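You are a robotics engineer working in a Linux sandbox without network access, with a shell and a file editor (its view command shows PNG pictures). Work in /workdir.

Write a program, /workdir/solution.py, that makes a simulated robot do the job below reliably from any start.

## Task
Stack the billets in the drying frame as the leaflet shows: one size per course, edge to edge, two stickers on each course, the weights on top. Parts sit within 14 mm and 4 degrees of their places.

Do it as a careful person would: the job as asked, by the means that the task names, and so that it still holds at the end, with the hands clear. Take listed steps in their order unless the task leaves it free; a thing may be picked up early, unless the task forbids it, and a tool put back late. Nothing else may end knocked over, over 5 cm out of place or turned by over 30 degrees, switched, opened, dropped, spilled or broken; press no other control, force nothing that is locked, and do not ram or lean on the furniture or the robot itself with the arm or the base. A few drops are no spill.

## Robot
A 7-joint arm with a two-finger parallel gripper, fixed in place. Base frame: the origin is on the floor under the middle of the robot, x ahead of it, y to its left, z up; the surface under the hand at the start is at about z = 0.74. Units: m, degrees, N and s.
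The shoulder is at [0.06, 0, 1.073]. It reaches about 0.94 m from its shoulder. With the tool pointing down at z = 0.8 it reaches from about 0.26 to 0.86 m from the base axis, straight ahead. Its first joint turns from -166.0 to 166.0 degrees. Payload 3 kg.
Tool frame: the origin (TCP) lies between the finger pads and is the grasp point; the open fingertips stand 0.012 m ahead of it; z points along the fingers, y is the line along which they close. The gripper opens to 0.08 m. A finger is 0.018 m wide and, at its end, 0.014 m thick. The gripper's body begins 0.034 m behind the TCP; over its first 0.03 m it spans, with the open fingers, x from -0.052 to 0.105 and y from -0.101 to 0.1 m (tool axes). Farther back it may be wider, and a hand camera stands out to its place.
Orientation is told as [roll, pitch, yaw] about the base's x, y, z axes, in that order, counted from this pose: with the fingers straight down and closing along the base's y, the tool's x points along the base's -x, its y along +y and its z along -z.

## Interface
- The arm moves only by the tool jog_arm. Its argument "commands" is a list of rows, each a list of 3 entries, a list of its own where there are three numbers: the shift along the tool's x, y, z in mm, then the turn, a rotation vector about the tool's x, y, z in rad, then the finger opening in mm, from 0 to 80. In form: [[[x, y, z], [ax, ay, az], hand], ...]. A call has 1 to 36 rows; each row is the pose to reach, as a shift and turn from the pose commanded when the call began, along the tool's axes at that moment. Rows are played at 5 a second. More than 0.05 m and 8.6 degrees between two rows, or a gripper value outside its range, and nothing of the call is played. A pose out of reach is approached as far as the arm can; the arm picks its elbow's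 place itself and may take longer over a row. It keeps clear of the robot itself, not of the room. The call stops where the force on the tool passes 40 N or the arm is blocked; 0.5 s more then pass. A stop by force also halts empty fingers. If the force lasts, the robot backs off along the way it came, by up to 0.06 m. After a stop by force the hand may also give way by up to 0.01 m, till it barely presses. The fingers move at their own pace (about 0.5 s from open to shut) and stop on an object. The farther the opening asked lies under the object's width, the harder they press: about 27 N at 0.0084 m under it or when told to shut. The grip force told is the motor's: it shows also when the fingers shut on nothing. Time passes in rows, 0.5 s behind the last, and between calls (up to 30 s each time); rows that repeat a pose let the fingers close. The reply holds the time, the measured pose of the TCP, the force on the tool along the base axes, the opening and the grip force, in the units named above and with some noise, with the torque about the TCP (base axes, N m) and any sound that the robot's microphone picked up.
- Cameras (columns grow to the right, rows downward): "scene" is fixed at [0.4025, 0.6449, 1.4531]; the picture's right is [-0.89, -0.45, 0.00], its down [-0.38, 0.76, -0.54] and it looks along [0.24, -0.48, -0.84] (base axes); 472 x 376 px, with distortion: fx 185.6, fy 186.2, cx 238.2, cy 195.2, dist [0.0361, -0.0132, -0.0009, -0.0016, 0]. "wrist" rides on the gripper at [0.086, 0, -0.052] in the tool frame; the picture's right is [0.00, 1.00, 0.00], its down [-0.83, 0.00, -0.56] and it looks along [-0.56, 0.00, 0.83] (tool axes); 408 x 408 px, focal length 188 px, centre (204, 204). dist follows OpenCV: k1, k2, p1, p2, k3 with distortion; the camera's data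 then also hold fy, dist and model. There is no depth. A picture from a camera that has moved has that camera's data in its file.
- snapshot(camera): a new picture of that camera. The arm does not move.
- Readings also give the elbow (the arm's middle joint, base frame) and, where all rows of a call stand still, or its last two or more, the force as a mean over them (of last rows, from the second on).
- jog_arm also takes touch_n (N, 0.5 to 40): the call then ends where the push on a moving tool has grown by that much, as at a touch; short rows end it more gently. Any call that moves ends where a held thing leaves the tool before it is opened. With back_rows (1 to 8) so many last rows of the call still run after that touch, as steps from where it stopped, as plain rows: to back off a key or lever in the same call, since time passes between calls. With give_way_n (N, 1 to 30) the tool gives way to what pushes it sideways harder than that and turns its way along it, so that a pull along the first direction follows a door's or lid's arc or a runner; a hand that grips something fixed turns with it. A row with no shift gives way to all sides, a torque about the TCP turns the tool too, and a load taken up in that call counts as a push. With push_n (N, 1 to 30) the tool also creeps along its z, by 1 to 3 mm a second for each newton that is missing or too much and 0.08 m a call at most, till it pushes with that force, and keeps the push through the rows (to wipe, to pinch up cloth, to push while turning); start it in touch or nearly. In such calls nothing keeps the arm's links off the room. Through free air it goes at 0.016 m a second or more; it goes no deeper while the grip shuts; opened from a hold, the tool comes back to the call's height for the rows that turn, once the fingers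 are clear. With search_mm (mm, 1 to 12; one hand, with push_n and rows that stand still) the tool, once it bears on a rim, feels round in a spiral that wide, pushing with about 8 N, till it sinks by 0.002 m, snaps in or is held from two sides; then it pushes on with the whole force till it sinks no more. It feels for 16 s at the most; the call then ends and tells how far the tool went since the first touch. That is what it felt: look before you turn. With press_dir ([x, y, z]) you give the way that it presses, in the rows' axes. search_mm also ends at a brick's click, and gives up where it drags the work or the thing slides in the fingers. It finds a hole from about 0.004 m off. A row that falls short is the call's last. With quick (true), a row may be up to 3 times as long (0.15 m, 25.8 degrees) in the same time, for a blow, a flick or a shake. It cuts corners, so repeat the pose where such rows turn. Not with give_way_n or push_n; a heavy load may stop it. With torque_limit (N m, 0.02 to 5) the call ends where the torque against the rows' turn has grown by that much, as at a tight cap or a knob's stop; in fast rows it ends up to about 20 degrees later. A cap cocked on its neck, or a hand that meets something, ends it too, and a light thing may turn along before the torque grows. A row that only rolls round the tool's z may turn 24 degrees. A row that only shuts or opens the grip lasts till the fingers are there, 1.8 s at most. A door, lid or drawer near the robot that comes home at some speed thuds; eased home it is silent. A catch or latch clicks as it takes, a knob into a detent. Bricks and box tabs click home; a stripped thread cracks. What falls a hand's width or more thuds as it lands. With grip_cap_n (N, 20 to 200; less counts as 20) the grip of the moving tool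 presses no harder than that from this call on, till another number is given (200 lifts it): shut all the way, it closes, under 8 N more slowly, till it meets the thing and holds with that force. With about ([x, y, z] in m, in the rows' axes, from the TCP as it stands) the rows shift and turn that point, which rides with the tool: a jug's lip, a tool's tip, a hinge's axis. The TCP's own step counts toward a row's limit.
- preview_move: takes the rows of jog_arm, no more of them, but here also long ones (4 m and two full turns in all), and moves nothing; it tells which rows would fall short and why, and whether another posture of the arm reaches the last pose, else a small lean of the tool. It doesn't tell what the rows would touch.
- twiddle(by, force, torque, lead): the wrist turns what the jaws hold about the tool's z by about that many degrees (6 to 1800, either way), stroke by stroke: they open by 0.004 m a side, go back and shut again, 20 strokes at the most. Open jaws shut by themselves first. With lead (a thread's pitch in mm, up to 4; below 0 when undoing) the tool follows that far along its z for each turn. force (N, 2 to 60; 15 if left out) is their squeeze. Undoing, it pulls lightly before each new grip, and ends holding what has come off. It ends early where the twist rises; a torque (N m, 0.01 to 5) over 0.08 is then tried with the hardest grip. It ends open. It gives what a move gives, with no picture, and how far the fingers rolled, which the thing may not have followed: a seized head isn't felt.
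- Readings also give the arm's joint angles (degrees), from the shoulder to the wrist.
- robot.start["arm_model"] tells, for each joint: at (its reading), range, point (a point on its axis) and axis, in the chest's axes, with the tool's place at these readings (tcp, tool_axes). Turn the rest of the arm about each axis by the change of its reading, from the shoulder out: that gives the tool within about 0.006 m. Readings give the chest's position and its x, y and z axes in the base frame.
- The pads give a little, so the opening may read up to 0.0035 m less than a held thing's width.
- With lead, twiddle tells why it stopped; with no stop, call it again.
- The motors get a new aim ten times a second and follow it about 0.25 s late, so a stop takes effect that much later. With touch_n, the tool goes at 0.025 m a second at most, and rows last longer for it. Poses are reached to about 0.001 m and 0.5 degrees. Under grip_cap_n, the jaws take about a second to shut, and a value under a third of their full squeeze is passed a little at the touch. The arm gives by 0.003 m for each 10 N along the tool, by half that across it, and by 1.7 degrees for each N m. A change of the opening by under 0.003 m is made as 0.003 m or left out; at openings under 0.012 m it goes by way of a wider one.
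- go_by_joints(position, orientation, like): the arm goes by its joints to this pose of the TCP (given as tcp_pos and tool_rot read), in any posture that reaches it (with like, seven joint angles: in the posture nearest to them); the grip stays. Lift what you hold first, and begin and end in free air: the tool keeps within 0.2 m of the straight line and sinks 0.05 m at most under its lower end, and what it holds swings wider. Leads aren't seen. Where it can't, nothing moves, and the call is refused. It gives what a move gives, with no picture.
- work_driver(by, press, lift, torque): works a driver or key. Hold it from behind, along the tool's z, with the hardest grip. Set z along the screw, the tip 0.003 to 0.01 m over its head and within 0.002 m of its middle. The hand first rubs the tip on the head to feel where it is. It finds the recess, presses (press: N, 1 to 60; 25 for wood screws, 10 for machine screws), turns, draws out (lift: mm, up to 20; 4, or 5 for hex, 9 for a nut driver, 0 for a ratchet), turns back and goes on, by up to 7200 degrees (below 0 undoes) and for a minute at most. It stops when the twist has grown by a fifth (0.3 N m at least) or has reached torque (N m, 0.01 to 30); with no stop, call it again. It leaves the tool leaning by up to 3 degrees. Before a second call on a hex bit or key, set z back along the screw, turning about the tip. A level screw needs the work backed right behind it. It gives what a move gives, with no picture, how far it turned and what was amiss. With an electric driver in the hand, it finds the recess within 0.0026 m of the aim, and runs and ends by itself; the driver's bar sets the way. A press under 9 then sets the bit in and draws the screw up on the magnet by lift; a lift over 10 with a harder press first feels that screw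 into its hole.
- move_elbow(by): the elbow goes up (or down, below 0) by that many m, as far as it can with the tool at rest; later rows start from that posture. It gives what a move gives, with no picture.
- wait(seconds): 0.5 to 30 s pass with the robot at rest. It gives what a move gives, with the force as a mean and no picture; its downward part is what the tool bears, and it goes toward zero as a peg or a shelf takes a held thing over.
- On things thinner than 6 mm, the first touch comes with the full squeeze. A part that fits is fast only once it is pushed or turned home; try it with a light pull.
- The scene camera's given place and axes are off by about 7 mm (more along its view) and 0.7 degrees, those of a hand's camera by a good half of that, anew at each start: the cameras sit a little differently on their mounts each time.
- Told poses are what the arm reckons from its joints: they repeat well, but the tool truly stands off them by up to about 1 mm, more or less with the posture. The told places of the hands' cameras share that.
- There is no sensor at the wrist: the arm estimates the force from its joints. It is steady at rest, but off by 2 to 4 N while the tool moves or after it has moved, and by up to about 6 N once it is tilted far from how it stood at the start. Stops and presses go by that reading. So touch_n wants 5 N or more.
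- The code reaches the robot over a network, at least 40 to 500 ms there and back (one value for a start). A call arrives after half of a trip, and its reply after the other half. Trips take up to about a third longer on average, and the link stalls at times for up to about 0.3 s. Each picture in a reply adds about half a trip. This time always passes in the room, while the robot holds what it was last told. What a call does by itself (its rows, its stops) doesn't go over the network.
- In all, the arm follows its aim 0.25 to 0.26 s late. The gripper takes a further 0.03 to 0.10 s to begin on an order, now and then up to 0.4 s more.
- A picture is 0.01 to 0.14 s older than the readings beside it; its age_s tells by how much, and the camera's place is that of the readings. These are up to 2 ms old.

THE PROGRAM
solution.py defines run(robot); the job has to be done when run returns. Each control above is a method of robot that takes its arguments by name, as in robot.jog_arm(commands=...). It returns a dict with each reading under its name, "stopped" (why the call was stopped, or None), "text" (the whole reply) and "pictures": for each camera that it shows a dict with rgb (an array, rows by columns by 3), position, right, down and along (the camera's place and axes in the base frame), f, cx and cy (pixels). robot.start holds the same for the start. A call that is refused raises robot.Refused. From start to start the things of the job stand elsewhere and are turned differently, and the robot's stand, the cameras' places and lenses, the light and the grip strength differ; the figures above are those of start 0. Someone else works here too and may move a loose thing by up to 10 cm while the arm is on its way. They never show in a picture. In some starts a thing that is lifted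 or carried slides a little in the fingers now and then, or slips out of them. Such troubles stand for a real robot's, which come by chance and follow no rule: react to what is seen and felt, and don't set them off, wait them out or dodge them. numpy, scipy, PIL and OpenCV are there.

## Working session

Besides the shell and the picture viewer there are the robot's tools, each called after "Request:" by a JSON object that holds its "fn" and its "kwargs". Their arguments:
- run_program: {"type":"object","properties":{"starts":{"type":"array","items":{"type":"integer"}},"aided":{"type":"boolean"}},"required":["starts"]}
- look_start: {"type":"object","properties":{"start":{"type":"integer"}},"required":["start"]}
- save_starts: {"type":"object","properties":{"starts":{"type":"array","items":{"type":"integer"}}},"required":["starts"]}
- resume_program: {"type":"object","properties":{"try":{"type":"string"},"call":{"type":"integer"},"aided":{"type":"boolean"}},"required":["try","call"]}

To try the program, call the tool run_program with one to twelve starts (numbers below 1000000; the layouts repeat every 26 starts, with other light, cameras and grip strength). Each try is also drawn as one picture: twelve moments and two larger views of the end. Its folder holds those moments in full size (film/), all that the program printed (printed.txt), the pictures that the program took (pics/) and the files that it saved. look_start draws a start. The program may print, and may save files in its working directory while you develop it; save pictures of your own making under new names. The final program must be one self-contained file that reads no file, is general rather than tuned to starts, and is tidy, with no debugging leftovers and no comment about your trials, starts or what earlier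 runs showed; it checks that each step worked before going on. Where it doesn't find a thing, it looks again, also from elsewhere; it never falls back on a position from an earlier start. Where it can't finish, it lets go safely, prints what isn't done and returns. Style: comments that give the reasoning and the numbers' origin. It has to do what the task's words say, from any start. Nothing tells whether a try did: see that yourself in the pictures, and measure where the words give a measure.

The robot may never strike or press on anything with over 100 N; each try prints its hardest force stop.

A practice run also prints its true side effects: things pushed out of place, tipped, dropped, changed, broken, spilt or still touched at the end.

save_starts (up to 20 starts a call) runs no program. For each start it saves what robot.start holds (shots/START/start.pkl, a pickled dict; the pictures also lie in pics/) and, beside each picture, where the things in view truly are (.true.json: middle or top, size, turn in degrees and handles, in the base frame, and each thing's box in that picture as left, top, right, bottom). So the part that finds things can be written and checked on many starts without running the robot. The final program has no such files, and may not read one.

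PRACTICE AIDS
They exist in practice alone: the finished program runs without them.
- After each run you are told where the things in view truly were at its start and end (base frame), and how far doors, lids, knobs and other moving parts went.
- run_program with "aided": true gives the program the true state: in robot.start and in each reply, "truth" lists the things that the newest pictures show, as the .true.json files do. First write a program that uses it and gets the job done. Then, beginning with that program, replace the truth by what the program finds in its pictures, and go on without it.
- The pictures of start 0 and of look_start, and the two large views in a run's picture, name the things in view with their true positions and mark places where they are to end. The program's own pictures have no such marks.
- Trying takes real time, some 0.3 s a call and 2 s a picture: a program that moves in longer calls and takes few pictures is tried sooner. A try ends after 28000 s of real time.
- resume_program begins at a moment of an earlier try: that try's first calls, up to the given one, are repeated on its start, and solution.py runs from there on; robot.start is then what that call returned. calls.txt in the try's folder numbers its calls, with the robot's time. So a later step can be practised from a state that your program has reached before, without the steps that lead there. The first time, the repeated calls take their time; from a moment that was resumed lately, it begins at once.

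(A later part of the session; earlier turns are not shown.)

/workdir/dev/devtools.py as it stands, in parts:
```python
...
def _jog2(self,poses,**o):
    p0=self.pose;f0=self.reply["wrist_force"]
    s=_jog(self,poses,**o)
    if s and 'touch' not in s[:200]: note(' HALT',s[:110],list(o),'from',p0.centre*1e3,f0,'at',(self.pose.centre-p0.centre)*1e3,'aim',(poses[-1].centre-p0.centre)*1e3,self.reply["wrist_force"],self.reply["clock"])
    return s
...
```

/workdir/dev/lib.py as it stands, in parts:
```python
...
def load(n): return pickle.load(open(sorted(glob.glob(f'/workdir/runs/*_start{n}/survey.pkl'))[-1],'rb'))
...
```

```bash
cd /workdir && cat > dev/t45.py <<'EOF'
import sys,glob,json,os,numpy as np
for r in sys.argv[1:]:
    C=[l.split() for l in open(f'/workdir/runs/{r}/calls.txt')]
    S=[(int(c[0]),float(c[1])) for c in C if c[3]=='snapshot']
    P=sorted(glob.glob(f'/workdir/runs/{r}/pics/*_wrist.json'),key=lambda f:int(os.path.basename(f).split('_')[0]))[1:]
    print(r,len(S),len(P))
    runs=[i for i in range(len(S)-4) if S[i+4][1]-S[i][1]<16 and (i==0 or S[i][1]-S[i-1][1]>6.5) and S[i][1]>100 and S[i][1]-S[i-3][1]>14]
    for i in runs:
        print(' survey at',S[i],'before:',[(S[k][0],np.round(json.load(open(P[k]))['position'],2).tolist(),np.round(json.load(open(P[k]))['along'],2).tolist()) for k in (i-2,i-1)])
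        print('   ',' '.join(f'{c[0]}:{c[1]}{c[3][0]}' for c in C[S[i-1][0]-1:S[i][0]]))
EOF
python dev/t45.py 042_start114 042_start119 042_start124; grep -h -B1 "TROUBLE" runs/043_start123/log.txt runs/043_start124/log.txt | cut -c1-330; grep -h HALT runs/043_*/log.txt | grep -o "HALT.*" | cut -c1-250
```

```text
042_start114 121 121
 survey at (76, 155.7) before: [(57, [0.66, 0.0, 1.06], [0.38, 0.03, -0.92]), (60, [0.66, 0.01, 0.92], [0.38, 0.03, -0.92])]
    60:128.7s 61:130.0j 62:131.7j 63:134.4j 64:136.4j 65:137.6j 66:138.7j 67:139.9j 68:141.1j 69:142.2j 70:143.3j 71:145.2j 72:146.7j 73:149.1j 74:150.6j 75:155.4j 76:155.7s
 survey at (98, 196.2) before: [(94, [0.53, -0.05, 1.05], [-0.03, 0.56, -0.83]), (96, [0.61, 0.03, 1.05], [-0.56, 0.01, -0.83])]
    96:188.4s 97:196.0j 98:196.2s
042_start119 124 124
 survey at (237, 504.9) before: [(222, [0.6, -0.01, 1.06], [0.37, -0.02, -0.93]), (225, [0.6, -0.01, 0.92], [0.37, -0.02, -0.93])]
    225:485.4s 226:486.5j 227:488.1j 228:490.7j 229:492.3j 230:493.3j 231:494.3j 232:495.4j 233:496.8j 234:499.0j 235:500.4j 236:504.8j 237:504.9s
042_start124 163 163
 survey at (617, 1392.4) before: [(601, [0.69, -0.04, 1.06], [0.38, 0.02, -0.93]), (604, [0.69, -0.04, 0.92], [0.37, 0.02, -0.93])]
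    604:1368.7s 605:1370.1j 606:1371.8j 607:1374.6j 608:1376.5j 609:1377.7j 610:1378.8j 611:1380.0j 612:1381.8j 613:1383.3j 614:1385.8j 615:1387.3j 616:1392.1j 617:1392.4s
 survey at (682, 1507.4) before: [(660, [0.68, -0.05, 1.06], [0.37, 0.02, -0.93]), (663, [0.68, -0.05, 0.92], [0.38, 0.02, -0.92])]
    663:1475.8s 664:1477.2j 665:1479.0j 666:1481.8j 667:1483.8j 668:1485.0j 669:1486.3j 670:1488.2j 671:1489.4j 672:1490.6j 673:1491.9j 674:1493.0j 675:1494.2j 676:1495.4j 677:1497.0j 678:1498.6j 679:1501.2j 680:1502.8j 681:1507.1j 682:1507.4s
 survey at (746, 1621.3) before: [(725, [0.69, -0.06, 1.07], [0.16, 0.01, -0.99]), (728, [0.69, -0.06, 0.93], [0.16, 0.0, -0.99])]
    728:1589.6s 729:1590.9j 730:1592.7j 731:1595.5j 732:1597.4j 733:1598.7j 734:1599.8j 735:1601.0j 736:1603.0j 737:1604.2j 738:1606.2j 739:1607.4j 740:1608.6j 741:1610.6j 742:1612.2j 743:1614.8j 744:1616.5j 745:1620.9j 746:1621.3s
18 stack wei (715 -6) 30 t1420 see (-0.52 -0.60) -0.01 1.0 see (1.8 0.02) 0.13 1.0 grip 25.0 39.8 held (-0.04 -0.22) (-1.1 -0.02) 100.4 50
TROUBLE the arm fell short (286.2 -16.9 918.2) (0.10 1.2 -7.1) 1456.0 (out of reach, approached as far as the arm can: row 20 (row 20: the arm would meet the rob) unwind (139.0 -47.2 -113.0 92.7 -69.7 90.1 -50.4) -> (10.5 -1.9 -10.0) HALT stopped in row 10: the force on the tool changed by as much as was asked; the commanded pos
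--
18 stack wei (716 -7) 30 t1568 see (1.1 -0.75) -0.04 1.0 see (-1.3 0.46) 0.18 0.88 grip 25.0 39.9 held (2.5 -0.03) (1.1 -0.04) 99.2 50
TROUBLE the arm fell short (285.9 -16.9 917.5) (1.8 -1.2 -5.1) 1612.3 (out of reach, approached as far as the arm can: row 20 (row 20: the arm would meet the rob) unwind (126.9 -38.2 -125.8 97.9 -0.10 59.7 85.7) -> (116.3 3.6 -118.4) HALT stopped in row 10: the force on the tool changed by as much as was asked; the commanded pos
--
19 stack wei (741 11) 22 t1925 see (0.00 0.00) 0.00 0
TROUBLE a weight is not where it was (742.4 13.0 990.5) (0.70 -1.6 1.7) 1929.5 () frame (-0.69 0.22) 0.08 60 1.0
--
19 stack wei (731 12) 22 t2051 see (0.08 -15.0) -2.1 0.99
TROUBLE the weight lies too close to the frame for this move (731.9 14.6 990.0) (-1.0 -0.70 0.80) 2055.3 () frame (-0.77 0.02) 0.05 57 0.98
--
10 drag wei (761 -9) 12 t795 see (-0.05 -0.27) -0.11 1.0 see (0.13 1.0) 0.04 1.0
TROUBLE the fingers did not meet the weight's top (757.4 -10.1 757.3) (0.90 0.10 2.4) 821.6 () frame (0.21 -0.09) 0.03 118 1.0
--
19 stack wei (703 -110) 22 t1622 see (-0.37 -1.3) -1.7 0.98 see (0.66 -0.32) -0.02 1.0 grip 24.9 22.4
TROUBLE the part slipped out of the fingers (705.1 -112.2 900.4) (0.70 0.50 1.7) 1643.3 () frame (0.09 0.16) 0.02 62 1.0
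HALT stopped in row 6: the force on the tool changed by as much as was asked; the commanded pose now lies on the ro (touch_n) from (735.0 7.7 772.4) (1.2 -0.70 1.0) at (0.90 0.40 -3.7) aim (0.34 0.70 -15.1) (0.40 -1.7 2.0) 123.4 top (0.56 -0.30 0.41)
HALT stopped in row 12: the force on the tool changed by as much as was asked; the commanded pose now lies on the r (touch_n) from (516.4 109.7 808.5) (1.7 -0.40 0.40) at (1.2 -0.40 -12.2) aim (0.38 -0.14 -23.8) (1.9 -0.50 0.90) 194.8 down (0.82 -0.2
HALT stopped in row 13: the force on the tool changed by as much as was asked; the commanded pose now lies on the r (touch_n) from (573.7 58.3 808.7) (0.90 -0.80 -0.40) at (-1.0 -0.50 -13.3) aim (-0.77 -0.52 -24.0) (2.1 0.00 0.90) 237.6 down (-0.23 0
HALT stopped in row 11: the force on the tool changed by as much as was asked; the commanded pose now lies on the r (touch_n) from (400.2 -249.7 769.8) (0.60 -0.80 -5.5) at (0.20 0.00 -12.2) aim (-0.07 0.23 -23.5) (1.0 -0.80 -6.9) 300.4 down (0.27 -0
HALT stopped in row 12: the force on the tool changed by as much as was asked; the commanded pose now lies on the r (touch_n) from (518.4 21.9 808.7) (0.30 -0.10 -1.2) at (0.60 -0.20 -12.8) aim (0.32 -0.32 -24.0) (-0.30 -0.10 1.3) 343.0 down (0.28 0.
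HALT stopped in row 12: the force on the tool changed by as much as was asked; the commanded pose now lies on the r (touch_n) from (518.6 -14.0 808.0) (0.70 -0.60 -0.60) at (1.3 0.50 -12.1) aim (0.88 0.59 -23.3) (0.90 -1.8 -0.30) 408.7 down (0.42 -0.
HALT stopped in row 12: the force on the tool changed by as much as was asked; the commanded pose now lies on the r (touch_n) from (520.2 -48.1 808.3) (0.70 -0.70 0.00) at (0.00 0.40 -12.0) aim (0.05 -0.30 -23.6) (2.2 -1.3 3.2) 482.8 down (-0.05 0.70
HALT stopped in row 12: the force on the tool changed by as much as was asked; the commanded pose now lies on the r (touch_n) from (618.8 33.9 829.3) (-0.50 -1.4 0.40) at (-0.30 -0.10 -12.1) aim (-0.33 -0.18 -23.7) (-0.50 -1.3 0.70) 571.5 down (0.03 
HALT stopped in row 11: the force on the tool changed by as much as was asked; the commanded pose now lies on the r (touch_n) from (419.9 28.5 829.3) (0.40 -1.1 0.30) at (-1.0 0.10 -12.4) aim (-1.4 0.83 -23.7) (0.40 -2.2 0.80) 613.7 down (0.38 -0.73 
HALT stopped in row 11: the force on the tool changed by as much as was asked; the commanded pose now lies on the r (touch_n) from (518.4 105.2 850.3) (0.20 -1.4 -0.70) at (0.40 0.00 -13.0) aim (-0.07 -0.11 -23.7) (0.30 -1.9 0.10) 656.8 down (0.47 0.
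HALT stopped in row 11: the force on the tool changed by as much as was asked; the commanded pose now lies on the r (touch_n) from (518.1 43.9 849.2) (-0.50 -1.4 -0.60) at (0.60 -0.60 -13.2) aim (0.14 -0.83 -24.5) (-1.5 -0.70 0.60) 704.2 down (0.46 0
HALT stopped in row 11: the force on the tool changed by as much as was asked; the commanded pose now lies on the r (touch_n) from (518.8 -1.2 848.6) (-0.70 0.10 0.10) at (1.1 -0.10 -11.9) aim (0.41 0.28 -23.9) (-0.20 -0.60 0.60) 769.0 down (0.69 -0.
HALT stopped in row 9: the force on the tool changed by as much as was asked; the commanded pose now lies on the ro (touch_n) from (520.1 -44.9 849.2) (-0.60 -0.10 -1.9) at (1.0 0.00 -9.5) aim (0.08 -0.01 -24.5) (-0.90 0.10 0.30) 838.9 down (0.92 0.0
HALT stopped in row 11: the force on the tool changed by as much as was asked; the commanded pose now lies on the r (touch_n) from (618.8 33.3 869.6) (0.50 -1.7 0.70) at (-0.20 -0.10 -11.9) aim (-0.33 0.42 -24.0) (0.30 -2.3 2.0) 922.5 down (0.13 -0.5
HALT stopped in row 11: the force on the tool changed by as much as was asked; the commanded pose now lies on the r (touch_n) from (418.1 62.8 867.7) (-0.90 -1.4 1.0) at (0.10 0.30 -13.0) aim (-0.32 0.07 -24.0) (0.00 -1.2 1.7) 962.9 down (0.42 0.23 -
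HALT stopped in row 11: the force on the tool changed by as much as was asked; the commanded pose now lies on the r (touch_n) from (517.4 97.8 884.0) (-0.50 -2.3 -0.80) at (-0.40 0.30 -11.0) aim (-0.36 0.26 -24.3) (-0.90 -1.3 2.3) 1005.4 down (-0.04 
HALT stopped in row 12: the force on the tool changed by as much as was asked; the commanded pose now lies on the r (touch_n) from (519.3 22.1 883.9) (0.70 -1.3 0.10) at (-0.10 -0.20 -12.9) aim (-0.60 -0.02 -24.2) (0.80 -1.2 2.1) 1046.8 down (0.50 -0
HALT stopped in row 5: the force on the tool changed by as much as was asked; the commanded pose now lies on the ro (touch_n) from (385.2 211.2 777.1) (1.1 -2.6 0.40) at (0.30 -0.20 -4.2) aim (0.12 -0.58 -14.8) (0.40 -1.8 0.30) 1091.7 top (0.18 0.38 
HALT stopped in row 12: the force on the tool changed by as much as was asked; the commanded pose now lies on the r (touch_n) from (519.5 -35.4 883.5) (0.80 -1.0 0.10) at (0.20 -0.10 -12.7) aim (0.48 -0.51 -23.8) (-0.10 -1.3 0.70) 1140.1 down (-0.28 
HALT stopped in row 8: the force on the tool changed by as much as was asked; the commanded pose now lies on the ro (touch_n) from (740.2 -260.1 774.6) (2.3 -1.2 0.70) at (0.80 -0.50 -5.1) aim (-0.10 -0.09 -15.3) (1.4 -0.20 1.3) 1205.0 top (0.90 -0.4
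HALT stopped in row 13: the force on the tool changed by as much as was asked; the commanded pose now lies on the r (touch_n) from (618.5 31.9 902.4) (0.50 -0.40 0.70) at (-0.10 0.90 -14.4) aim (0.00 0.37 -24.7) (0.80 -0.70 1.8) 1250.2 down (-0.10 0.
HALT stopped in row 8: the force on the tool changed by as much as was asked; the commanded pose now lies on the ro (touch_n) from (736.3 -460.1 774.0) (1.3 0.20 1.2) at (0.30 -0.50 -4.3) aim (0.02 -0.20 -14.7) (1.4 -0.80 1.2) 1272.7 top (0.28 -0.30 
HALT stopped in row 12: the force on the tool changed by as much as was asked; the commanded pose now lies on the r (touch_n) from (418.8 27.7 901.7) (0.40 -0.20 0.60) at (0.00 0.00 -11.9) aim (-0.25 0.18 -24.0) (0.00 0.80 2.3) 1320.9 down (0.25 -0.1
HALT stopped in row 27: the force on the tool changed by as much as was asked; the commanded pose now lies on the r (touch_n) from (618.6 34.9 952.5) (1.4 -2.3 -6.5) at (-0.30 -0.60 -45.7) aim (-0.14 -0.38 -50.2) (1.2 -1.5 -5.6) 1360.0 thread (0.22 -
HALT stopped in row 25: the force on the tool changed by as much as was asked; the commanded pose now lies on the r (touch_n) from (418.0 30.7 951.9) (1.3 -0.50 -6.6) at (0.50 -1.3 -43.9) aim (0.50 -0.57 -49.6) (1.1 -0.10 -6.2) 1397.6 thread (0.73 -0
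HALT stopped in row 7: the force on the tool changed by as much as was asked; the commanded pose now lies on the ro (touch_n) from (416.8 21.4 808.9) (-1.5 -1.5 -1.2) at (0.10 -0.80 -8.7) aim (0.43 -0.25 -24.2) (-1.2 -1.0 0.40) 132.3 down (-0.33 -0.5
HALT stopped in row 7: the force on the tool changed by as much as was asked; the commanded pose now lies on the ro (touch_n) from (378.1 -532.3 779.1) (-0.80 -1.2 -1.7) at (0.30 0.00 -6.3) aim (0.02 0.14 -24.4) (-1.1 -0.10 -0.30) 173.0 down (0.28 -0
HALT stopped in row 12: the force on the tool changed by as much as was asked; the commanded pose now lies on the r (touch_n) from (370.5 -252.5 767.9) (-1.2 0.00 1.1) at (-0.70 -0.10 -13.5) aim (-0.48 -0.26 -24.2) (-2.3 -1.4 0.60) 215.5 down (-0.22 
HALT stopped in row 7: the force on the tool changed by as much as was asked; the commanded pose now lies on the ro (touch_n) from (448.0 195.4 776.6) (-1.6 0.30 2.2) at (0.20 0.40 -4.3) aim (-0.17 0.07 -15.3) (-2.3 0.50 0.80) 238.9 top (0.37 0.33 0.
HALT stopped in row 12: the force on the tool changed by as much as was asked; the commanded pose now lies on the r (touch_n) from (470.1 24.8 809.3) (-1.3 0.30 -0.40) at (0.30 0.30 -13.2) aim (-0.01 0.23 -24.6) (-3.5 -0.30 6.2) 284.3 down (0.31 0.07
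HALT stopped in row 9: the force on the tool changed by as much as was asked; the commanded pose now lies on the ro (touch_n) from (505.5 27.3 808.7) (-0.50 -0.20 -0.90) at (0.20 0.00 -9.0) aim (-0.50 0.29 -24.0) (-0.40 0.90 3.9) 343.0 down (0.70 -0.
HALT stopped in row 13: the force on the tool changed by as much as was asked; the commanded pose now lies on the r (touch_n) from (540.4 29.5 809.0) (-1.0 0.30 -2.1) at (0.00 0.00 -13.6) aim (-0.50 0.66 -24.3) (-0.60 0.90 1.7) 407.3 down (0.50 -0.66
HALT stopped in row 11: the force on the tool changed by as much as was asked; the commanded pose now lies on the r (touch_n) from (291.8 -488.8 768.7) (-0.90 -0.30 0.60) at (-0.70 0.00 -12.4) aim (-0.42 0.15 -23.9) (-2.0 -0.50 1.4) 476.9 down (-0.28
HALT stopped in row 4: the force on the tool changed by as much as was asked; the commanded pose now lies on the ro (touch_n) from (675.6 -16.3 772.2) (-1.9 0.20 0.20) at (0.20 0.00 -2.8) aim (0.38 -0.21 -14.9) (-2.6 0.60 -0.10) 502.1 top (-0.18 0.21
HALT stopped in row 11: the force on the tool changed by as much as was asked; the commanded pose now lies on the r (touch_n) from (373.7 -512.7 769.2) (-0.50 -0.20 -5.6) at (0.90 -0.80 -11.3) aim (0.33 -0.02 -23.6) (-1.2 0.10 -5.4) 549.7 down (0.57 
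HALT stopped in row 5: the force on the tool changed by as much as was asked; the commanded pose now lies on the ro (touch_n) from (742.5 -28.9 772.2) (-1.9 -0.50 -0.90) at (-0.10 -0.10 -2.5) aim (0.48 -0.14 -14.9) (-1.0 0.00 0.60) 572.7 top (-0.58 0
HALT stopped in row 12: the force on the tool changed by as much as was asked; the commanded pose now lies on the r (touch_n) from (681.0 278.2 769.0) (-1.5 0.30 -6.4) at (-0.30 0.30 -13.2) aim (-0.11 -0.19 -24.2) (-2.2 0.00 -5.0) 619.3 down (-0.19 0
HALT stopped in row 12: the force on the tool changed by as much as was asked; the commanded pose now lies on the r (touch_n) from (574.6 31.5 809.7) (-0.80 -1.7 -2.1) at (0.80 0.30 -13.8) aim (0.26 0.49 -23.9) (-0.50 -0.50 2.5) 665.2 down (0.54 -0.1
HALT stopped in row 9: the force on the tool changed by as much as was asked; the commanded pose now lies on the ro (touch_n) from (490.9 126.4 829.3) (-0.40 0.00 2.6) at (-0.30 0.70 -9.3) aim (-0.26 0.41 -23.7) (-0.40 -1.0 -0.10) 747.2 down (-0.04 0
HALT stopped in row 11: the force on the tool changed by as much as was asked; the commanded pose now lies on the r (touch_n) from (505.5 -72.5 829.5) (-2.3 -1.1 0.10) at (0.20 0.00 -12.9) aim (-0.21 -0.15 -23.9) (-2.1 -0.70 1.0) 788.0 down (0.41 0.1
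HALT stopped in row 11: the force on the tool changed by as much as was asked; the commanded pose now lies on the r (touch_n) from (425.7 -33.7 848.4) (-1.3 0.20 -1.2) at (-0.20 0.30 -12.9) aim (0.05 0.32 -23.7) (0.10 -1.6 0.30) 829.7 down (-0.25 -0.
HALT stopped in row 13: the force on the tool changed by as much as was asked; the commanded pose now lies on the r (touch_n) from (483.4 26.4 848.9) (-1.4 0.10 0.70) at (0.40 -0.20 -13.4) aim (0.15 -0.38 -24.2) (0.00 -0.10 1.2) 867.9 down (0.25 0.18
HALT stopped in row 8: the force on the tool changed by as much as was asked; the commanded pose now lies on the ro (touch_n) from (527.4 29.5 848.5) (-0.90 -0.30 0.10) at (-0.10 -0.30 -7.8) aim (0.04 -0.26 -23.8) (-1.9 -0.70 1.6) 924.7 down (-0.14 -
HALT stopped in row 13: the force on the tool changed by as much as was asked; the commanded pose now lies on the r (touch_n) from (571.1 33.8 851.3) (-1.9 0.20 -0.20) at (-0.10 0.60 -13.8) aim (0.11 0.11 -24.7) (-0.70 -1.0 1.4) 994.0 down (-0.21 0.4
HALT stopped in row 11: the force on the tool changed by as much as was asked; the commanded pose now lies on the r (touch_n) from (491.3 126.4 869.3) (-2.7 -1.6 -0.90) at (-0.30 1.2 -13.2) aim (-0.66 0.41 -23.7) (-1.6 -0.70 1.2) 1073.0 down (0.36 0.
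HALT stopped in row 12: the force on the tool changed by as much as was asked; the commanded pose now lies on the r (touch_n) from (505.1 -71.7 869.9) (-1.1 -2.2 0.80) at (-0.20 -0.60 -13.5) aim (0.19 -0.95 -24.3) (-3.1 -1.5 0.90) 1112.0 down (-0.39 
< truncated lines 79-81 >
... -0.09 -14.7) (-2.0 0.40 2.6) 1232.1 top (0.28 0.39
HALT stopped in row 13: the force on the tool changed by as much as was asked; the commanded pose now lies on the r (touch_n) from (562.4 31.5 884.2) (-0.80 0.30 -1.1) at (0.10 0.10 -13.7) aim (-0.06 0.30 -24.5) (-2.5 -1.0 0.40) 1274.4 down (0.16 -0.
HALT stopped in row 11: the force on the tool changed by as much as was asked; the commanded pose now lies on the r (touch_n) from (524.0 129.8 902.0) (-0.20 -0.50 -0.40) at (0.40 -0.20 -12.6) aim (0.10 -0.53 -24.3) (-2.8 0.20 1.3) 1349.8 down (0.30 
HALT stopped in row 13: the force on the tool changed by as much as was asked; the commanded pose now lies on the r (touch_n) from (504.8 -72.8 901.7) (-1.6 -0.20 1.7) at (-0.40 -0.10 -13.5) aim (-0.96 0.04 -24.0) (-0.10 0.70 1.1) 1386.0 down (0.56 -
HALT stopped in row 26: the force on the tool changed by as much as was asked; the commanded pose now lies on the r (touch_n) from (491.8 126.8 952.0) (-1.7 -1.9 -8.1) at (-0.90 -0.20 -44.9) aim (-0.36 0.07 -49.7) (-1.3 -2.2 -5.9) 1587.2 thread (-0.5
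HALT stopped in row 26: the force on the tool changed by as much as was asked; the commanded pose now lies on the r (touch_n) from (505.4 -72.5 951.9) (-0.90 -0.50 -6.8) at (0.40 -0.20 -44.3) aim (0.69 -0.10 -49.6) (-2.4 -0.60 -5.8) 1622.1 thread (-0
HALT stopped in row 9: the force on the tool changed by as much as was asked; the commanded pose now lies on the ro (touch_n) from (272.1 -410.0 780.9) (-1.9 0.00 -3.0) at (0.00 -0.10 -8.9) aim (-0.17 0.28 -24.3) (-1.5 -1.4 -1.5) 192.7 down (0.17 -0.
HALT stopped in row 11: the force on the tool changed by as much as was asked; the commanded pose now lies on the r (touch_n) from (583.9 -225.0 772.3) (0.40 -0.10 -1.8) at (0.70 -0.50 -12.3) aim (0.20 0.23 -23.6) (-1.3 0.60 -0.10) 237.2 down (0.50 -
HALT stopped in row 12: the force on the tool changed by as much as was asked; the commanded pose now lies on the r (touch_n) from (368.0 -123.0 809.0) (2.6 1.6 -0.90) at (-0.50 0.20 -13.7) aim (0.00 0.03 -24.3) (2.0 0.60 0.30) 286.7 down (-0.50 0.17
HALT stopped in row 9: the force on the tool changed by as much as was asked; the commanded pose now lies on the ro (touch_n) from (377.9 -70.3 809.0) (-0.80 -0.20 -1.8) at (0.40 -0.70 -8.7) aim (-0.14 -0.57 -24.3) (0.20 -0.50 -0.40) 333.2 down (0.54
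HALT stopped in row 9: the force on the tool changed by as much as was asked; the commanded pose now lies on the ro (touch_n) from (384.2 -36.7 808.4) (-1.5 -0.80 -1.4) at (0.90 -0.40 -10.2) aim (-0.00 0.23 -23.7) (-0.70 0.00 -0.80) 393.5 down (0.90 
HALT stopped in row 12: the force on the tool changed by as much as was asked; the commanded pose now lies on the r (touch_n) from (390.9 -2.1 808.9) (0.70 -1.4 -2.1) at (-0.30 -0.20 -13.8) aim (-0.26 0.03 -24.2) (-0.90 -2.8 -0.80) 462.9 down (-0.04 
HALT stopped in row 9: the force on the tool changed by as much as was asked; the commanded pose now lies on the ro (touch_n) from (397.2 31.8 808.5) (-0.10 -0.80 -1.0) at (-0.10 0.00 -9.5) aim (-0.12 0.53 -23.8) (0.30 2.1 -0.20) 534.9 down (0.02 -0.
HALT stopped in row 11: the force on the tool changed by as much as was asked; the commanded pose now lies on the r (touch_n) from (344.3 -37.3 828.0) (-0.10 -1.2 0.10) at (-0.40 0.20 -13.9) aim (-0.98 -0.16 -24.3) (0.50 0.90 1.0) 613.8 down (0.58 0.
HALT stopped in row 12: the force on the tool changed by as much as was asked; the commanded pose now lies on the r (touch_n) from (481.0 -62.0 830.3) (2.0 0.20 -1.9) at (0.20 -0.30 -13.8) aim (0.19 0.20 -24.7) (1.5 -1.1 -0.30) 689.0 down (0.01 -0.50
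HALT stopped in row 12: the force on the tool changed by as much as was asked; the commanded pose now lies on the r (touch_n) from (369.3 -118.5 849.2) (0.20 -0.90 -0.50) at (-0.50 -0.30 -12.9) aim (-0.47 -0.04 -24.5) (0.20 -1.1 -0.40) 741.9 down (-0
HALT stopped in row 12: the force on the tool changed by as much as was asked; the commanded pose now lies on the r (touch_n) from (380.1 -57.3 849.1) (-1.6 -1.1 -2.3) at (0.00 0.10 -13.8) aim (0.14 -0.30 -24.4) (-1.4 -1.3 -1.5) 788.9 down (-0.14 0.4
HALT stopped in row 12: the force on the tool changed by as much as was asked; the commanded pose now lies on the r (touch_n) from (388.4 -14.5 848.9) (0.20 0.50 -1.3) at (0.20 0.00 -13.1) aim (-0.06 0.14 -24.2) (-2.3 0.50 0.20) 850.8 down (0.26 -0.1
HALT stopped in row 11: the force on the tool changed by as much as was asked; the commanded pose now lies on the r (touch_n) from (396.3 28.7 848.9) (-1.0 -1.1 -2.0) at (0.20 0.20 -12.7) aim (0.14 0.19 -24.2) (-0.70 -1.8 -1.1) 924.3 down (0.06 0.01 
HALT stopped in row 12: the force on the tool changed by as much as was asked; the commanded pose now lies on the r (touch_n) from (343.7 -37.5 868.3) (0.90 -1.4 0.40) at (0.20 0.00 -13.8) aim (-0.38 0.04 -24.6) (0.90 -0.30 2.2) 1002.6 down (0.58 -0.
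HALT stopped in row 11: the force on the tool changed by as much as was asked; the commanded pose now lies on the r (touch_n) from (481.1 -61.9 869.4) (-1.5 -0.10 1.9) at (0.00 -0.20 -13.1) aim (0.09 0.10 -23.8) (-0.60 -0.40 1.9) 1079.6 down (-0.09 -
HALT stopped in row 12: the force on the tool changed by as much as was asked; the commanded pose now lies on the r (touch_n) from (370.3 -112.6 884.2) (0.10 -1.1 -1.3) at (0.00 0.70 -13.9) aim (-0.18 0.94 -24.5) (0.40 -2.0 -0.70) 1123.8 down (0.18 -
HALT stopped in row 11: the force on the tool changed by as much as was asked; the commanded pose now lies on the r (touch_n) from (383.9 -37.3 883.2) (-1.0 -0.90 -1.0) at (0.10 0.30 -11.9) aim (0.21 0.34 -23.5) (-0.40 -0.90 -1.6) 1170.8 down (-0.11 
HALT stopped in row 5: the force on the tool changed by as much as was asked; the commanded pose now lies on the ro (touch_n) from (447.4 143.2 777.3) (-0.40 -1.7 0.90) at (0.10 0.40 -4.2) aim (-0.07 0.54 -15.0) (0.00 -2.0 1.5) 1212.8 top (0.17 -0.14
HALT stopped in row 11: the force on the tool changed by as much as was asked; the commanded pose now lies on the r (touch_n) from (394.8 20.5 884.2) (0.30 -1.2 -0.70) at (0.60 -0.30 -13.1) aim (-0.02 -0.45 -24.5) (0.90 -2.4 -0.90) 1264.0 down (0.62 
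HALT stopped in row 12: the force on the tool changed by as much as was asked; the commanded pose now lies on the r (touch_n) from (343.5 -37.2 901.7) (-0.80 -2.7 -0.60) at (0.40 0.10 -13.4) aim (-0.18 -0.26 -24.0) (0.80 -3.2 -0.10) 1339.9 down (0.58
HALT stopped in row 11: the force on the tool changed by as much as was asked; the commanded pose now lies on the r (touch_n) from (480.9 -61.7 903.2) (-1.4 0.50 1.0) at (0.40 0.30 -12.5) aim (0.29 -0.10 -23.6) (-0.40 -0.20 1.4) 1415.6 down (0.11 0.4
HALT stopped in row 10: the force on the tool changed by as much as was asked; the commanded pose now lies on the r (touch_n) from (715.6 4.2 790.7) (-0.10 -0.80 -7.2) at (0.80 -1.3 -30.7) aim (0.73 -0.67 -35.0) (0.00 -0.30 -5.7) 1479.3 STOP (0.07 -0
HALT stopped in row 10: the force on the tool changed by as much as was asked; the commanded pose now lies on the r (touch_n) from (717.2 -16.3 790.9) (-1.1 -1.4 -6.0) at (-0.50 -1.4 -30.3) aim (-0.55 -0.88 -35.2) (-1.0 -2.5 -3.9) 1633.0 STOP (0.05 -
HALT stopped in row 26: the force on the tool changed by as much as was asked; the commanded pose now lies on the r (touch_n) from (285.3 -22.7 953.2) (-0.20 0.40 -6.5) at (-0.80 0.60 -45.7) aim (-0.28 -0.09 -50.3) (0.30 1.6 -3.8) 1770.5 thread (0.58
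HALT stopped in row 5: the force on the tool changed by as much as was asked; the commanded pose now lies on the ro (touch_n) from (776.6 5.6 772.7) (0.20 -0.30 0.70) at (0.40 -0.30 -3.4) aim (0.42 -0.19 -15.4) (-0.10 0.10 1.0) 1797.7 top (-0.02 -0.1
HALT stopped in row 6: the force on the tool changed by as much as was asked; the commanded pose now lies on the ro (touch_n) from (776.9 5.2 771.9) (-1.0 -1.3 1.8) at (-0.10 -0.20 -2.7) aim (0.30 0.40 -14.6) (-1.2 -2.6 3.7) 1915.5 top (-0.40 -0.60 0
HALT stopped in row 5: the force on the tool changed by as much as was asked; the commanded pose now lies on the ro (touch_n) from (766.7 6.7 771.7) (0.40 -0.60 1.7) at (0.60 0.40 -2.2) aim (-0.09 0.07 -14.4) (-0.30 -1.1 2.7) 2041.3 top (0.69 0.33 1.
HALT stopped in row 27: the force on the tool changed by as much as was asked; the commanded pose now lies on the r (touch_n) from (481.3 -60.4 952.4) (0.30 -1.6 -4.1) at (0.00 -0.80 -45.1) aim (0.04 -0.62 -50.1) (2.0 -1.2 -2.9) 2183.7 thread (-0.19 
HALT stopped in row 12: the force on the tool changed by as much as was asked; the commanded pose now lies on the r (touch_n) from (476.1 106.3 808.8) (0.40 -0.20 0.40) at (-0.50 0.90 -12.9) aim (-0.36 0.60 -24.1) (-0.20 -1.0 3.1) 154.6 down (-0.14 0
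HALT stopped in row 12: the force on the tool changed by as much as was asked; the commanded pose now lies on the r (touch_n) from (475.9 53.9 808.7) (0.90 -0.60 0.60) at (0.10 -0.20 -12.2) aim (0.09 0.00 -24.0) (1.4 -0.10 0.30) 196.5 down (0.01 -0.2
HALT stopped in row 11: the force on the tool changed by as much as was asked; the commanded pose now lies on the r (touch_n) from (420.3 -244.2 768.7) (1.8 -1.1 -4.6) at (0.60 0.10 -13.1) aim (0.53 0.13 -23.9) (1.7 -1.2 -5.0) 265.7 down (0.07 -0.03 
HALT stopped in row 11: the force on the tool changed by as much as was asked; the commanded pose now lies on the r (touch_n) from (476.3 19.0 808.6) (1.2 -0.40 -0.80) at (0.30 0.30 -13.3) aim (-0.14 -0.10 -23.9) (0.80 -1.2 0.30) 310.3 down (0.44 0.4
HALT stopped in row 12: the force on the tool changed by as much as was asked; the commanded pose now lies on the r (touch_n) from (476.2 -15.5 808.9) (0.70 -0.60 -1.2) at (0.40 -1.2 -13.2) aim (0.13 -0.59 -24.2) (0.90 -0.20 -0.80) 380.1 down (0.27 -
HALT stopped in row 11: the force on the tool changed by as much as was asked; the commanded pose now lies on the r (touch_n) from (476.3 -51.5 808.6) (1.4 -0.20 -0.90) at (0.30 0.10 -12.6) aim (0.20 0.41 -23.9) (0.60 -1.2 -2.0) 459.1 down (0.10 -0.3
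HALT stopped in row 11: the force on the tool changed by as much as was asked; the commanded pose now lies on the r (touch_n) from (575.7 29.8 830.1) (0.90 -1.8 0.70) at (0.70 -0.80 -13.2) aim (0.41 -0.46 -24.5) (0.20 -0.90 0.90) 554.8 down (0.29 -0.
HALT stopped in row 12: the force on the tool changed by as much as was asked; the commanded pose now lies on the r (touch_n) from (375.4 28.2 829.5) (1.0 -1.3 1.0) at (0.60 0.00 -13.9) aim (0.72 0.17 -23.9) (0.70 -0.80 0.50) 600.4 down (-0.12 -0.17 
HALT stopped in row 11: the force on the tool changed by as much as was asked; the commanded pose now lies on the r (touch_n) from (476.3 103.1 848.5) (0.40 -1.3 -0.30) at (0.10 -1.0 -12.9) aim (-0.54 -0.70 -23.8) (0.90 0.40 1.1) 650.5 down (0.64 -0.
HALT stopped in row 12: the force on the tool changed by as much as was asked; the commanded pose now lies on the r (touch_n) from (476.1 39.6 848.7) (1.1 -0.70 0.20) at (0.40 1.2 -12.9) aim (-0.04 0.80 -24.0) (-0.50 -1.2 1.4) 695.9 down (0.44 0.40 0
HALT stopped in row 12: the force on the tool changed by as much as was asked; the commanded pose now lies on the r (touch_n) from (475.6 -3.5 848.8) (1.1 -0.80 -0.70) at (0.40 -0.50 -13.5) aim (0.67 -0.09 -24.1) (0.10 -1.6 1.9) 765.6 down (-0.27 -0.
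HALT stopped in row 12: the force on the tool changed by as much as was asked; the commanded pose now lies on the r (touch_n) from (375.6 335.3 768.8) (0.90 -1.4 -5.8) at (-0.60 0.50 -12.8) aim (-1.1 0.13 -24.0) (1.4 -0.80 -5.3) 943.8 down (0.47 0.37
HALT stopped in row 5: the force on the tool changed by as much as was asked; the commanded pose now lies on the ro (touch_n) from (445.7 -160.1 782.0) (0.30 0.30 0.40) at (-0.20 0.60 -3.6) aim (-0.52 0.90 -14.7) (0.40 0.00 0.10) 974.6 top (0.32 -0.3
HALT stopped in row 12: the force on the tool changed by as much as was asked; the commanded pose now lies on the r (touch_n) from (478.0 -47.6 849.9) (0.20 0.40 -0.50) at (-0.40 -0.10 -13.3) aim (-0.78 0.01 -24.1) (0.40 -0.40 0.70) 1023.0 down (0.38
HALT stopped in row 13: the force on the tool changed by as much as was asked; the commanded pose now lies on the r (touch_n) from (575.9 28.6 869.7) (1.5 -1.0 1.5) at (0.40 0.80 -12.9) aim (0.21 0.74 -24.1) (-0.20 -1.0 1.6) 1112.0 down (0.19 0.06 0.
HALT stopped in row 12: the force on the tool changed by as much as was asked; the commanded pose now lies on the r (touch_n) from (376.2 28.9 869.9) (1.1 -0.80 1.1) at (0.30 -0.40 -13.9) aim (-0.08 -0.53 -24.3) (-0.50 -0.30 4.9) 1157.2 down (0.38 0.
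HALT stopped in row 13: the force on the tool changed by as much as was asked; the commanded pose now lies on the r (touch_n) from (475.9 95.6 884.1) (0.50 -0.60 0.00) at (-0.10 -0.40 -13.7) aim (-0.11 -0.20 -24.4) (1.7 0.70 1.4) 1203.8 down (0.01 -0
HALT stopped in row 11: the force on the tool changed by as much as was asked; the commanded pose now lies on the r (touch_n) from (475.9 19.6 883.4) (0.60 -0.80 0.30) at (0.50 0.20 -13.1) aim (0.26 -0.20 -23.7) (1.2 -2.0 0.40) 1248.9 down (0.24 0.40
HALT stopped in row 12: the force on the tool changed by as much as was asked; the commanded pose now lies on the r (touch_n) from (305.8 -389.3 768.2) (0.90 -0.10 -5.3) at (-0.60 -0.10 -13.7) aim (-0.37 0.25 -24.5) (1.2 1.0 -5.2) 1319.0 down (-0.23 
HALT stopped in row 5: the force on the tool changed by as much as was asked; the commanded pose now lies on the ro (touch_n) from (440.2 200.6 777.3) (0.70 -2.0 1.5) at (1.0 0.10 -3.7) aim (0.73 -0.42 -14.8) (0.70 -1.9 1.8) 1346.5 top (0.27 0.52 0.0
HALT stopped in row 11: the force on the tool changed by as much as was asked; the commanded pose now lies on the r (touch_n) from (477.1 -38.8 884.8) (1.5 0.60 0.60) at (-0.10 -0.30 -12.4) aim (0.07 0.21 -24.0) (1.7 1.2 1.1) 1393.0 down (-0.17 -0.51
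HALT stopped in row 12: the force on the tool changed by as much as was asked; the commanded pose now lies on the r (touch_n) from (576.1 29.0 902.4) (-0.40 0.20 0.80) at (-0.10 0.40 -12.8) aim (0.02 -0.38 -23.6) (-0.10 -0.30 2.0) 1480.9 down (-0.12 
HALT stopped in row 11: the force on the tool changed by as much as was asked; the commanded pose now lies on the r (touch_n) from (376.0 30.1 905.2) (0.30 -1.8 0.60) at (-0.30 0.40 -13.2) aim (0.11 0.52 -24.3) (1.1 -2.9 2.3) 1525.5 down (-0.41 -0.12
HALT stopped in row 10: the force on the tool changed by as much as was asked; the commanded pose now lies on the r (touch_n) from (576.1 29.7 952.3) (1.4 -0.70 -5.3) at (0.20 -0.80 -14.8) aim (0.01 0.44 -50.0) (0.20 -3.9 -5.5) 1572.2 thread (1.2 0.1
HALT stopped in row 5: the force on the tool changed by as much as was asked; the commanded pose now lies on the ro (touch_n) from (701.3 -95.5 772.1) (1.0 -0.50 2.7) at (-0.70 -0.90 -2.7) aim (-0.63 -0.63 -14.8) (0.40 0.10 2.9) 1606.8 top (-0.07 -0.
HALT stopped in row 11: the force on the tool changed by as much as was asked; the commanded pose now lies on the r (touch_n) from (376.1 23.2 952.7) (-0.50 -2.2 -6.1) at (0.00 -1.3 -18.7) aim (0.04 -0.03 -50.4) (-1.0 -5.4 -4.4) 1773.4 thread (1.3 -0
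```

```bash
cd /workdir && sed -i "s/if s and 'touch' not in s\[:200\]/if s and 'as much as was asked' not in s/" dev/devtools.py && grep "^18 stack\|^19 stack" runs/043_start123/log.txt | sed 's/HALT.*//' | cut -c1-120; awk '($1>1444 && $1<1457)||($1>1600&&$1<1613)||($1>1760&&$1<1772)' runs/043_start123/post.txt | cut -c1-130; cat > solution.py <<'EOF'
import numpy as np
from scipy.spatial.transform import Rotation
def run(robot):
    s=robot.start
    print(s['stopped'],s['tcp_pos'],s['tool_rot'],s['wrist_force'],s['moment'],s['joint angles'],s['finger_gap'])
EOF
```

```text
18 stack wei (715 -6) 30 t1420 see (-0.52 -0.60) -0.01 1.0 see (1.8 0.02) 0.13 1.0 grip 25.0 39.8 held (-0.04 -0.22) (-1
18 stack wei (716 -7) 30 t1568 see (1.1 -0.75) -0.04 1.0 see (-1.3 0.46) 0.18 0.88 grip 25.0 39.9 held (2.5 -0.03) (1.1 
18 stack wei (716 -8) 38 t1727 see (-1.1 -0.94) -0.06 1.0 see (2.1 0.49) 0.04 0.98 grip 25.0 39.8 held (0.88 0.55) (-1.0
19 stack wei (741 11) 22 t1925 see (0.00 0.00) 0.00 0
19 stack wei (731 12) 22 t2051 see (0.08 -15.0) -2.1 0.99
19 stack wei (745 10) 22 t2137 see (-0.06 1.1) 0.06 0.91 see (0.93 -0.87) 0.16 0.73 grip 25.0 40.1 held (2.5 -0.28) (0.7
1444.1 0.7161 0.0039 0.9897 0.2 30.2 89.3 2.6 26.3 6.1 95.7 -35.3 68.0 -64.6 0.2729 0.0182 1.3199
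1447.8 0.285 -0.0188 0.9889 -0.2 29.8 79.3 17.0 -50.8 -1.0 173.9 -28.4 73.5 -50.6 -0.1238 -0.0579 1.337
1448.9 0.2852 -0.019 0.9894 -0.2 29.8 79.3 17.0 -50.9 -1.1 173.9 -28.5 73.6 -50.7 -0.124 -0.0579 1.336
1451.1 0.286 -0.0173 0.9529 0.2 30.2 79.7 45.8 -50.7 -33.9 173.7 -49.5 81.1 -31.2 -0.047 -0.176 1.326
1456.0 0.2862 -0.0169 0.9182 0.1 29.9 79.2 63.0 -57.2 -56.4 173.6 -64.1 89.0 -19.4 0.0121 -0.2459 1.282
1602.7 0.3048 -0.0204 0.9896 0.0 29.6 72.0 13.6 -42.6 -0.6 169.1 -26.7 72.0 -46.2 -0.0888 -0.0369 1.361
1604.1 0.2857 -0.0178 0.9901 0.0 30.4 79.7 16.5 -50.3 0.2 173.5 -27.9 73.6 -51.1 -0.1228 -0.0541 1.3379
1605.2 0.2857 -0.0178 0.9901 0.0 30.4 79.7 16.5 -50.3 0.2 173.5 -27.9 73.6 -51.1 -0.1228 -0.0541 1.3379
1607.5 0.2861 -0.0173 0.9522 -0.1 30.3 79.5 45.9 -50.6 -33.8 173.8 -49.6 81.0 -30.9 -0.0469 -0.176 1.3269
1612.3 0.2859 -0.0169 0.9175 0.0 29.7 79.0 62.6 -57.2 -56.3 173.7 -64.1 88.6 -19.4 0.0099 -0.245 1.2831
1761.1 0.285 -0.0247 0.9909 0.2 37.8 79.7 13.6 -46.6 6.6 172.6 -29.0 75.3 -49.3 -0.1099 -0.031 1.3499
1762.3 0.2852 -0.0245 0.991 0.2 37.8 79.7 13.6 -46.5 6.6 172.6 -29.0 75.3 -49.3 -0.1099 -0.031 1.3499
1764.5 0.2853 -0.0227 0.9532 0.1 37.9 79.5 29.4 -40.1 -11.9 173.7 -40.6 74.4 -36.3 -0.0549 -0.085 1.3669
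1770.5 0.2845 -0.0221 0.9075 0.1 38.3 79.4 51.7 -35.5 -39.2 173.6 -55.2 75.0 -22.1 0.019 -0.1358 1.3669
```

Request:
{"fn": "resume_program", "kwargs": {"try": "042_start114", "call": 70}}

```text
start 114: the program ran to its end; ended at 143 s after 0 calls; force stops 1, the hardest at 40 N; side effects: ds weight2 is still touched; picture: runs/044_start114/film.png
truly, at the start (base frame, m): drying frame middle [0.518, 0.03, 0.83], turned -89.0 degrees; short square billet middle [0.436, 0.283, 0.755], turned -90.0 degrees; short square billet middle [0.398, 0.428, 0.755], turned -92.0 degrees; short square billet middle [0.46, -0.262, 0.755], turned -89.0 degrees; short square billet middle [0.453, -0.405, 0.755], turned -89.0 degrees; short square billet middle [0.417, -0.581, 0.755], turned -99.0 degrees; short sticker middle [0.635, 0.315, 0.748], turned 5.0 degrees; short sticker middle [0.762, -0.443, 0.748], turned -73.0 degrees; short narrow billet middle [0.451, 0.353, 0.752], turned -94.0 degrees; short narrow billet middle [0.516, 0.617, 0.752], turned -93.0 degrees; short narrow billet middle [0.473, -0.18, 0.752], turned 88.0 degrees; short narrow billet middle [0.42, -0.476, 0.752], turned -94.0 degrees; short sticker middle [0.695, 0.328, 0.748], turned 0.0 degrees; short sticker middle [0.675, -0.283, 0.748], turned -13.0 degrees; short wide billet middle [0.415, 0.216, 0.749], turned -90.0 degrees; short wide billet middle [0.427, 0.519, 0.749], turned -87.0 degrees
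truly, at the end (base frame, m): drying frame middle [0.518, 0.03, 0.83], turned -89.0 degrees; short square billet middle [0.436, 0.283, 0.755], turned -90.0 degrees; short square billet middle [0.398, 0.428, 0.755], turned -92.0 degrees; short square billet middle [0.46, -0.262, 0.755], turned -89.0 degrees; short square billet middle [0.453, -0.405, 0.755], turned -89.0 degrees; short square billet middle [0.417, -0.581, 0.755], turned -99.0 degrees; short sticker middle [0.635, 0.315, 0.748], turned 5.0 degrees; short sticker middle [0.762, -0.443, 0.748], turned -73.0 degrees; short narrow billet middle [0.451, 0.353, 0.752], turned -94.0 degrees; short narrow billet middle [0.516, 0.617, 0.752], turned -93.0 degrees; short narrow billet middle [0.473, -0.18, 0.752], turned 88.0 degrees; short narrow billet middle [0.42, -0.476, 0.752], turned -94.0 degrees; short sticker middle [0.695, 0.328, 0.748], turned 0.0 degrees; short sticker middle [0.675, -0.283, 0.748], turned -13.0 degrees; short wide billet middle [0.415, 0.216, 0.749], turned -90.0 degrees; short wide billet middle [0.427, 0.519, 0.749], turned -87.0 degrees
None [0.7393, 0.0082, 0.7684] [0.0, 11.2, 2.4] [-6.0, -1.1, 17.0] [0.02, -0.09, -0.24] [7.1, 53.2, -8.1, 81.6, 7.5, 57.0, -5.5] 0.08
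```

Request:
{"fn": "resume_program", "kwargs": {"try": "042_start114", "call": 71}}

```text
start 114: the program ran to its end; ended at 145 s after 0 calls; force stops 1, the hardest at 40 N; side effects: ds weight2 is still touched; picture: runs/045_start114/film.png
truly, at the start (base frame, m): drying frame middle [0.518, 0.03, 0.83], turned -89.0 degrees; short square billet middle [0.436, 0.283, 0.755], turned -90.0 degrees; short square billet middle [0.398, 0.428, 0.755], turned -92.0 degrees; short square billet middle [0.46, -0.262, 0.755], turned -89.0 degrees; short square billet middle [0.453, -0.405, 0.755], turned -89.0 degrees; short square billet middle [0.417, -0.581, 0.755], turned -99.0 degrees; short sticker middle [0.635, 0.315, 0.748], turned 5.0 degrees; short sticker middle [0.762, -0.443, 0.748], turned -73.0 degrees; short narrow billet middle [0.451, 0.353, 0.752], turned -94.0 degrees; short narrow billet middle [0.516, 0.617, 0.752], turned -93.0 degrees; short narrow billet middle [0.473, -0.18, 0.752], turned 88.0 degrees; short narrow billet middle [0.42, -0.476, 0.752], turned -94.0 degrees; short sticker middle [0.695, 0.328, 0.748], turned 0.0 degrees; short sticker middle [0.675, -0.283, 0.748], turned -13.0 degrees; short wide billet middle [0.415, 0.216, 0.749], turned -90.0 degrees; short wide billet middle [0.427, 0.519, 0.749], turned -87.0 degrees
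truly, at the end (base frame, m): drying frame middle [0.518, 0.03, 0.83], turned -89.0 degrees; short square billet middle [0.436, 0.283, 0.755], turned -90.0 degrees; short square billet middle [0.398, 0.428, 0.755], turned -92.0 degrees; short square billet middle [0.46, -0.262, 0.755], turned -89.0 degrees; short square billet middle [0.453, -0.405, 0.755], turned -89.0 degrees; short square billet middle [0.417, -0.581, 0.755], turned -99.0 degrees; short sticker middle [0.635, 0.315, 0.748], turned 5.0 degrees; short sticker middle [0.762, -0.443, 0.748], turned -73.0 degrees; short narrow billet middle [0.451, 0.353, 0.752], turned -94.0 degrees; short narrow billet middle [0.516, 0.617, 0.752], turned -93.0 degrees; short narrow billet middle [0.473, -0.18, 0.752], turned 88.0 degrees; short narrow billet middle [0.42, -0.476, 0.752], turned -94.0 degrees; short sticker middle [0.695, 0.328, 0.748], turned 0.0 degrees; short sticker middle [0.675, -0.283, 0.748], turned -13.0 degrees; short wide billet middle [0.415, 0.216, 0.749], turned -90.0 degrees; short wide billet middle [0.427, 0.519, 0.749], turned -87.0 degrees
stopped in row 6: the force on the tool passed its limit at 40 N (the readings are from after the stop); the commanded pose is now the measured one [0.7399, 0.0331, 0.7685] [0.0, 10.9, 2.2] [0.3, -1.4, 0.2] [0.11, 0.03, -0.17] [8.7, 53.1, -7.6, 81.6, 7.6, 56.7, -3.4] 0.08
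```

```bash
cd /workdir && cat > solution.py <<'EOF'
import numpy as np
from scipy.spatial.transform import Rotation
def run(robot):
    r=robot.start;z0=r['tcp_pos'][2]
    A=Rotation.from_euler('xyz',r['tool_rot'],degrees=True).as_matrix()@np.diag([-1,1,-1])
    def p(t): print(t,(r['stopped'] or '')[:22],round((r['tcp_pos'][2]-z0)*1e3,1),r['tool_rot'],r['wrist_force'],r['moment'])
    def go(v,n=2,ramp=False,**o):
        nonlocal r
        r=robot.jog_arm(commands=[[(np.array(v)@A*((k+1)/n if ramp else 1)).tolist(),[0,0,0],80] for k in range(n)],**o);p(str(v)+str(n))
    p('s')
    for _ in range(6):
        m=18-r['wrist_force'][2]
        if abs(m)<2: break
        go([0,0,round(-.3*m,1)])
    go([0,0,0],8);r=robot.wait(seconds=2);p('wait')
    for v in (5,5,5,5,5,-25,25,-25): go([0,v,0],6 if abs(v)>5 else 2,True)
    go([0,0,30],4,True)
EOF
```

```text
(no output)
```

Request:
{"fn": "resume_program", "kwargs": {"try": "042_start114", "call": 64}}

```text
start 114: the program ran to its end; ended at 159 s after 15 calls; force stops 0; side effects: none; picture: runs/046_start114/film.png
truly, at the start (base frame, m): drying frame middle [0.518, 0.03, 0.83], turned -89.0 degrees; short square billet middle [0.436, 0.283, 0.755], turned -90.0 degrees; short square billet middle [0.398, 0.428, 0.755], turned -92.0 degrees; short square billet middle [0.46, -0.262, 0.755], turned -89.0 degrees; short square billet middle [0.453, -0.405, 0.755], turned -89.0 degrees; short square billet middle [0.417, -0.581, 0.755], turned -99.0 degrees; short sticker middle [0.635, 0.315, 0.748], turned 5.0 degrees; short sticker middle [0.762, -0.443, 0.748], turned -73.0 degrees; short narrow billet middle [0.451, 0.353, 0.752], turned -94.0 degrees; short narrow billet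 middle [0.516, 0.617, 0.752], turned -93.0 degrees; short narrow billet middle [0.473, -0.18, 0.752], turned 88.0 degrees; short narrow billet middle [0.42, -0.476, 0.752], turned -94.0 degrees; short sticker middle [0.695, 0.328, 0.748], turned 0.0 degrees; short sticker middle [0.675, -0.283, 0.748], turned -13.0 degrees; short wide billet middle [0.415, 0.216, 0.749], turned -90.0 degrees; short wide billet middle [0.427, 0.519, 0.749], turned -87.0 degrees
truly, at the end (base frame, m): drying frame middle [0.518, 0.03, 0.83], turned -89.0 degrees; short square billet middle [0.436, 0.283, 0.755], turned -90.0 degrees; short square billet middle [0.398, 0.428, 0.755], turned -92.0 degrees; short square billet middle [0.46, -0.262, 0.755], turned -89.0 degrees; short square billet middle [0.453, -0.405, 0.755], turned -89.0 degrees; short square billet middle [0.417, -0.581, 0.755], turned -99.0 degrees; short sticker middle [0.635, 0.315, 0.748], turned 5.0 degrees; short sticker middle [0.762, -0.443, 0.748], turned -73.0 degrees; short narrow billet middle [0.451, 0.353, 0.752], turned -94.0 degrees; short narrow billet middle [0.516, 0.617, 0.752], turned -93.0 degrees; short narrow billet middle [0.473, -0.18, 0.752], turned 88.0 degrees; short narrow billet middle [0.42, -0.476, 0.752], turned -94.0 degrees; short sticker middle [0.695, 0.328, 0.748], turned 0.0 degrees; short sticker middle [0.675, -0.283, 0.748], turned -13.0 degrees; short wide billet middle [0.415, 0.216, 0.749], turned -90.0 degrees; short wide billet middle [0.427, 0.519, 0.749], turned -87.0 degrees
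s stopped in row 6: the  0.0 [0.0, 12.0, 2.4] [0.0, -0.3, 0.9] [-0.04, 0.05, -0.21]
[0, 0, -5.1]2  -0.2 [0.0, 11.8, 2.4] [-3.8, -0.6, 9.8] [-0.04, -0.02, -0.24]
[0, 0, -2.5]2  -0.2 [0.0, 11.6, 2.4] [-5.0, -1.0, 15.5] [-0.04, -0.05, -0.22]
[0, 0, -0.8]2  -0.2 [0.0, 11.6, 2.4] [-4.3, -1.0, 14.3] [-0.01, -0.04, -0.24]
[0, 0, -1.1]2  -0.2 [0.0, 11.6, 2.4] [-5.9, -1.0, 16.6] [-0.05, -0.04, -0.25]
[0, 0, 0]8  -0.2 [0.0, 11.5, 2.4] [-6.3, -0.9, 21.7] [-0.09, -0.02, -0.24]
wait  -0.1 [0.0, 11.5, 2.4] [0.4, -0.6, 5.3] [-0.02, 0.0, -0.22]
[0, 5, 0]2  0.0 [0.0, 11.5, 2.6] [-3.1, -6.1, 17.2] [-0.05, -0.06, -0.28]
[0, 5, 0]2  -0.2 [0.0, 11.4, 2.6] [0.6, -7.5, 14.5] [0.03, -0.23, -0.13]
[0, 5, 0]2  -0.2 [0.0, 11.4, 2.8] [-0.5, -3.1, 15.7] [0.07, -0.15, -0.18]
[0, 5, 0]2  -0.2 [0.0, 11.3, 2.8] [0.4, -8.9, 17.2] [0.1, -0.13, -0.14]
[0, 5, 0]2  -0.4 [0.0, 11.3, 2.9] [1.0, -3.4, 17.3] [-0.05, -0.16, -0.1]
[0, -25, 0]6  -0.4 [0.0, 11.3, 2.8] [-0.3, 1.7, 17.9] [-0.12, -0.16, -0.12]
[0, 25, 0]6  -0.5 [0.0, 11.3, 2.9] [0.6, -8.7, 17.3] [0.12, -0.13, 0.07]
[0, -25, 0]6  -0.3 [0.0, 11.3, 2.8] [-0.6, 1.1, 17.7] [-0.21, -0.15, -0.05]
[0, 0, 30]4  19.5 [0.1, 12.1, 2.9] [-0.3, -0.6, 0.9] [0.16, -0.08, -0.01]
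```

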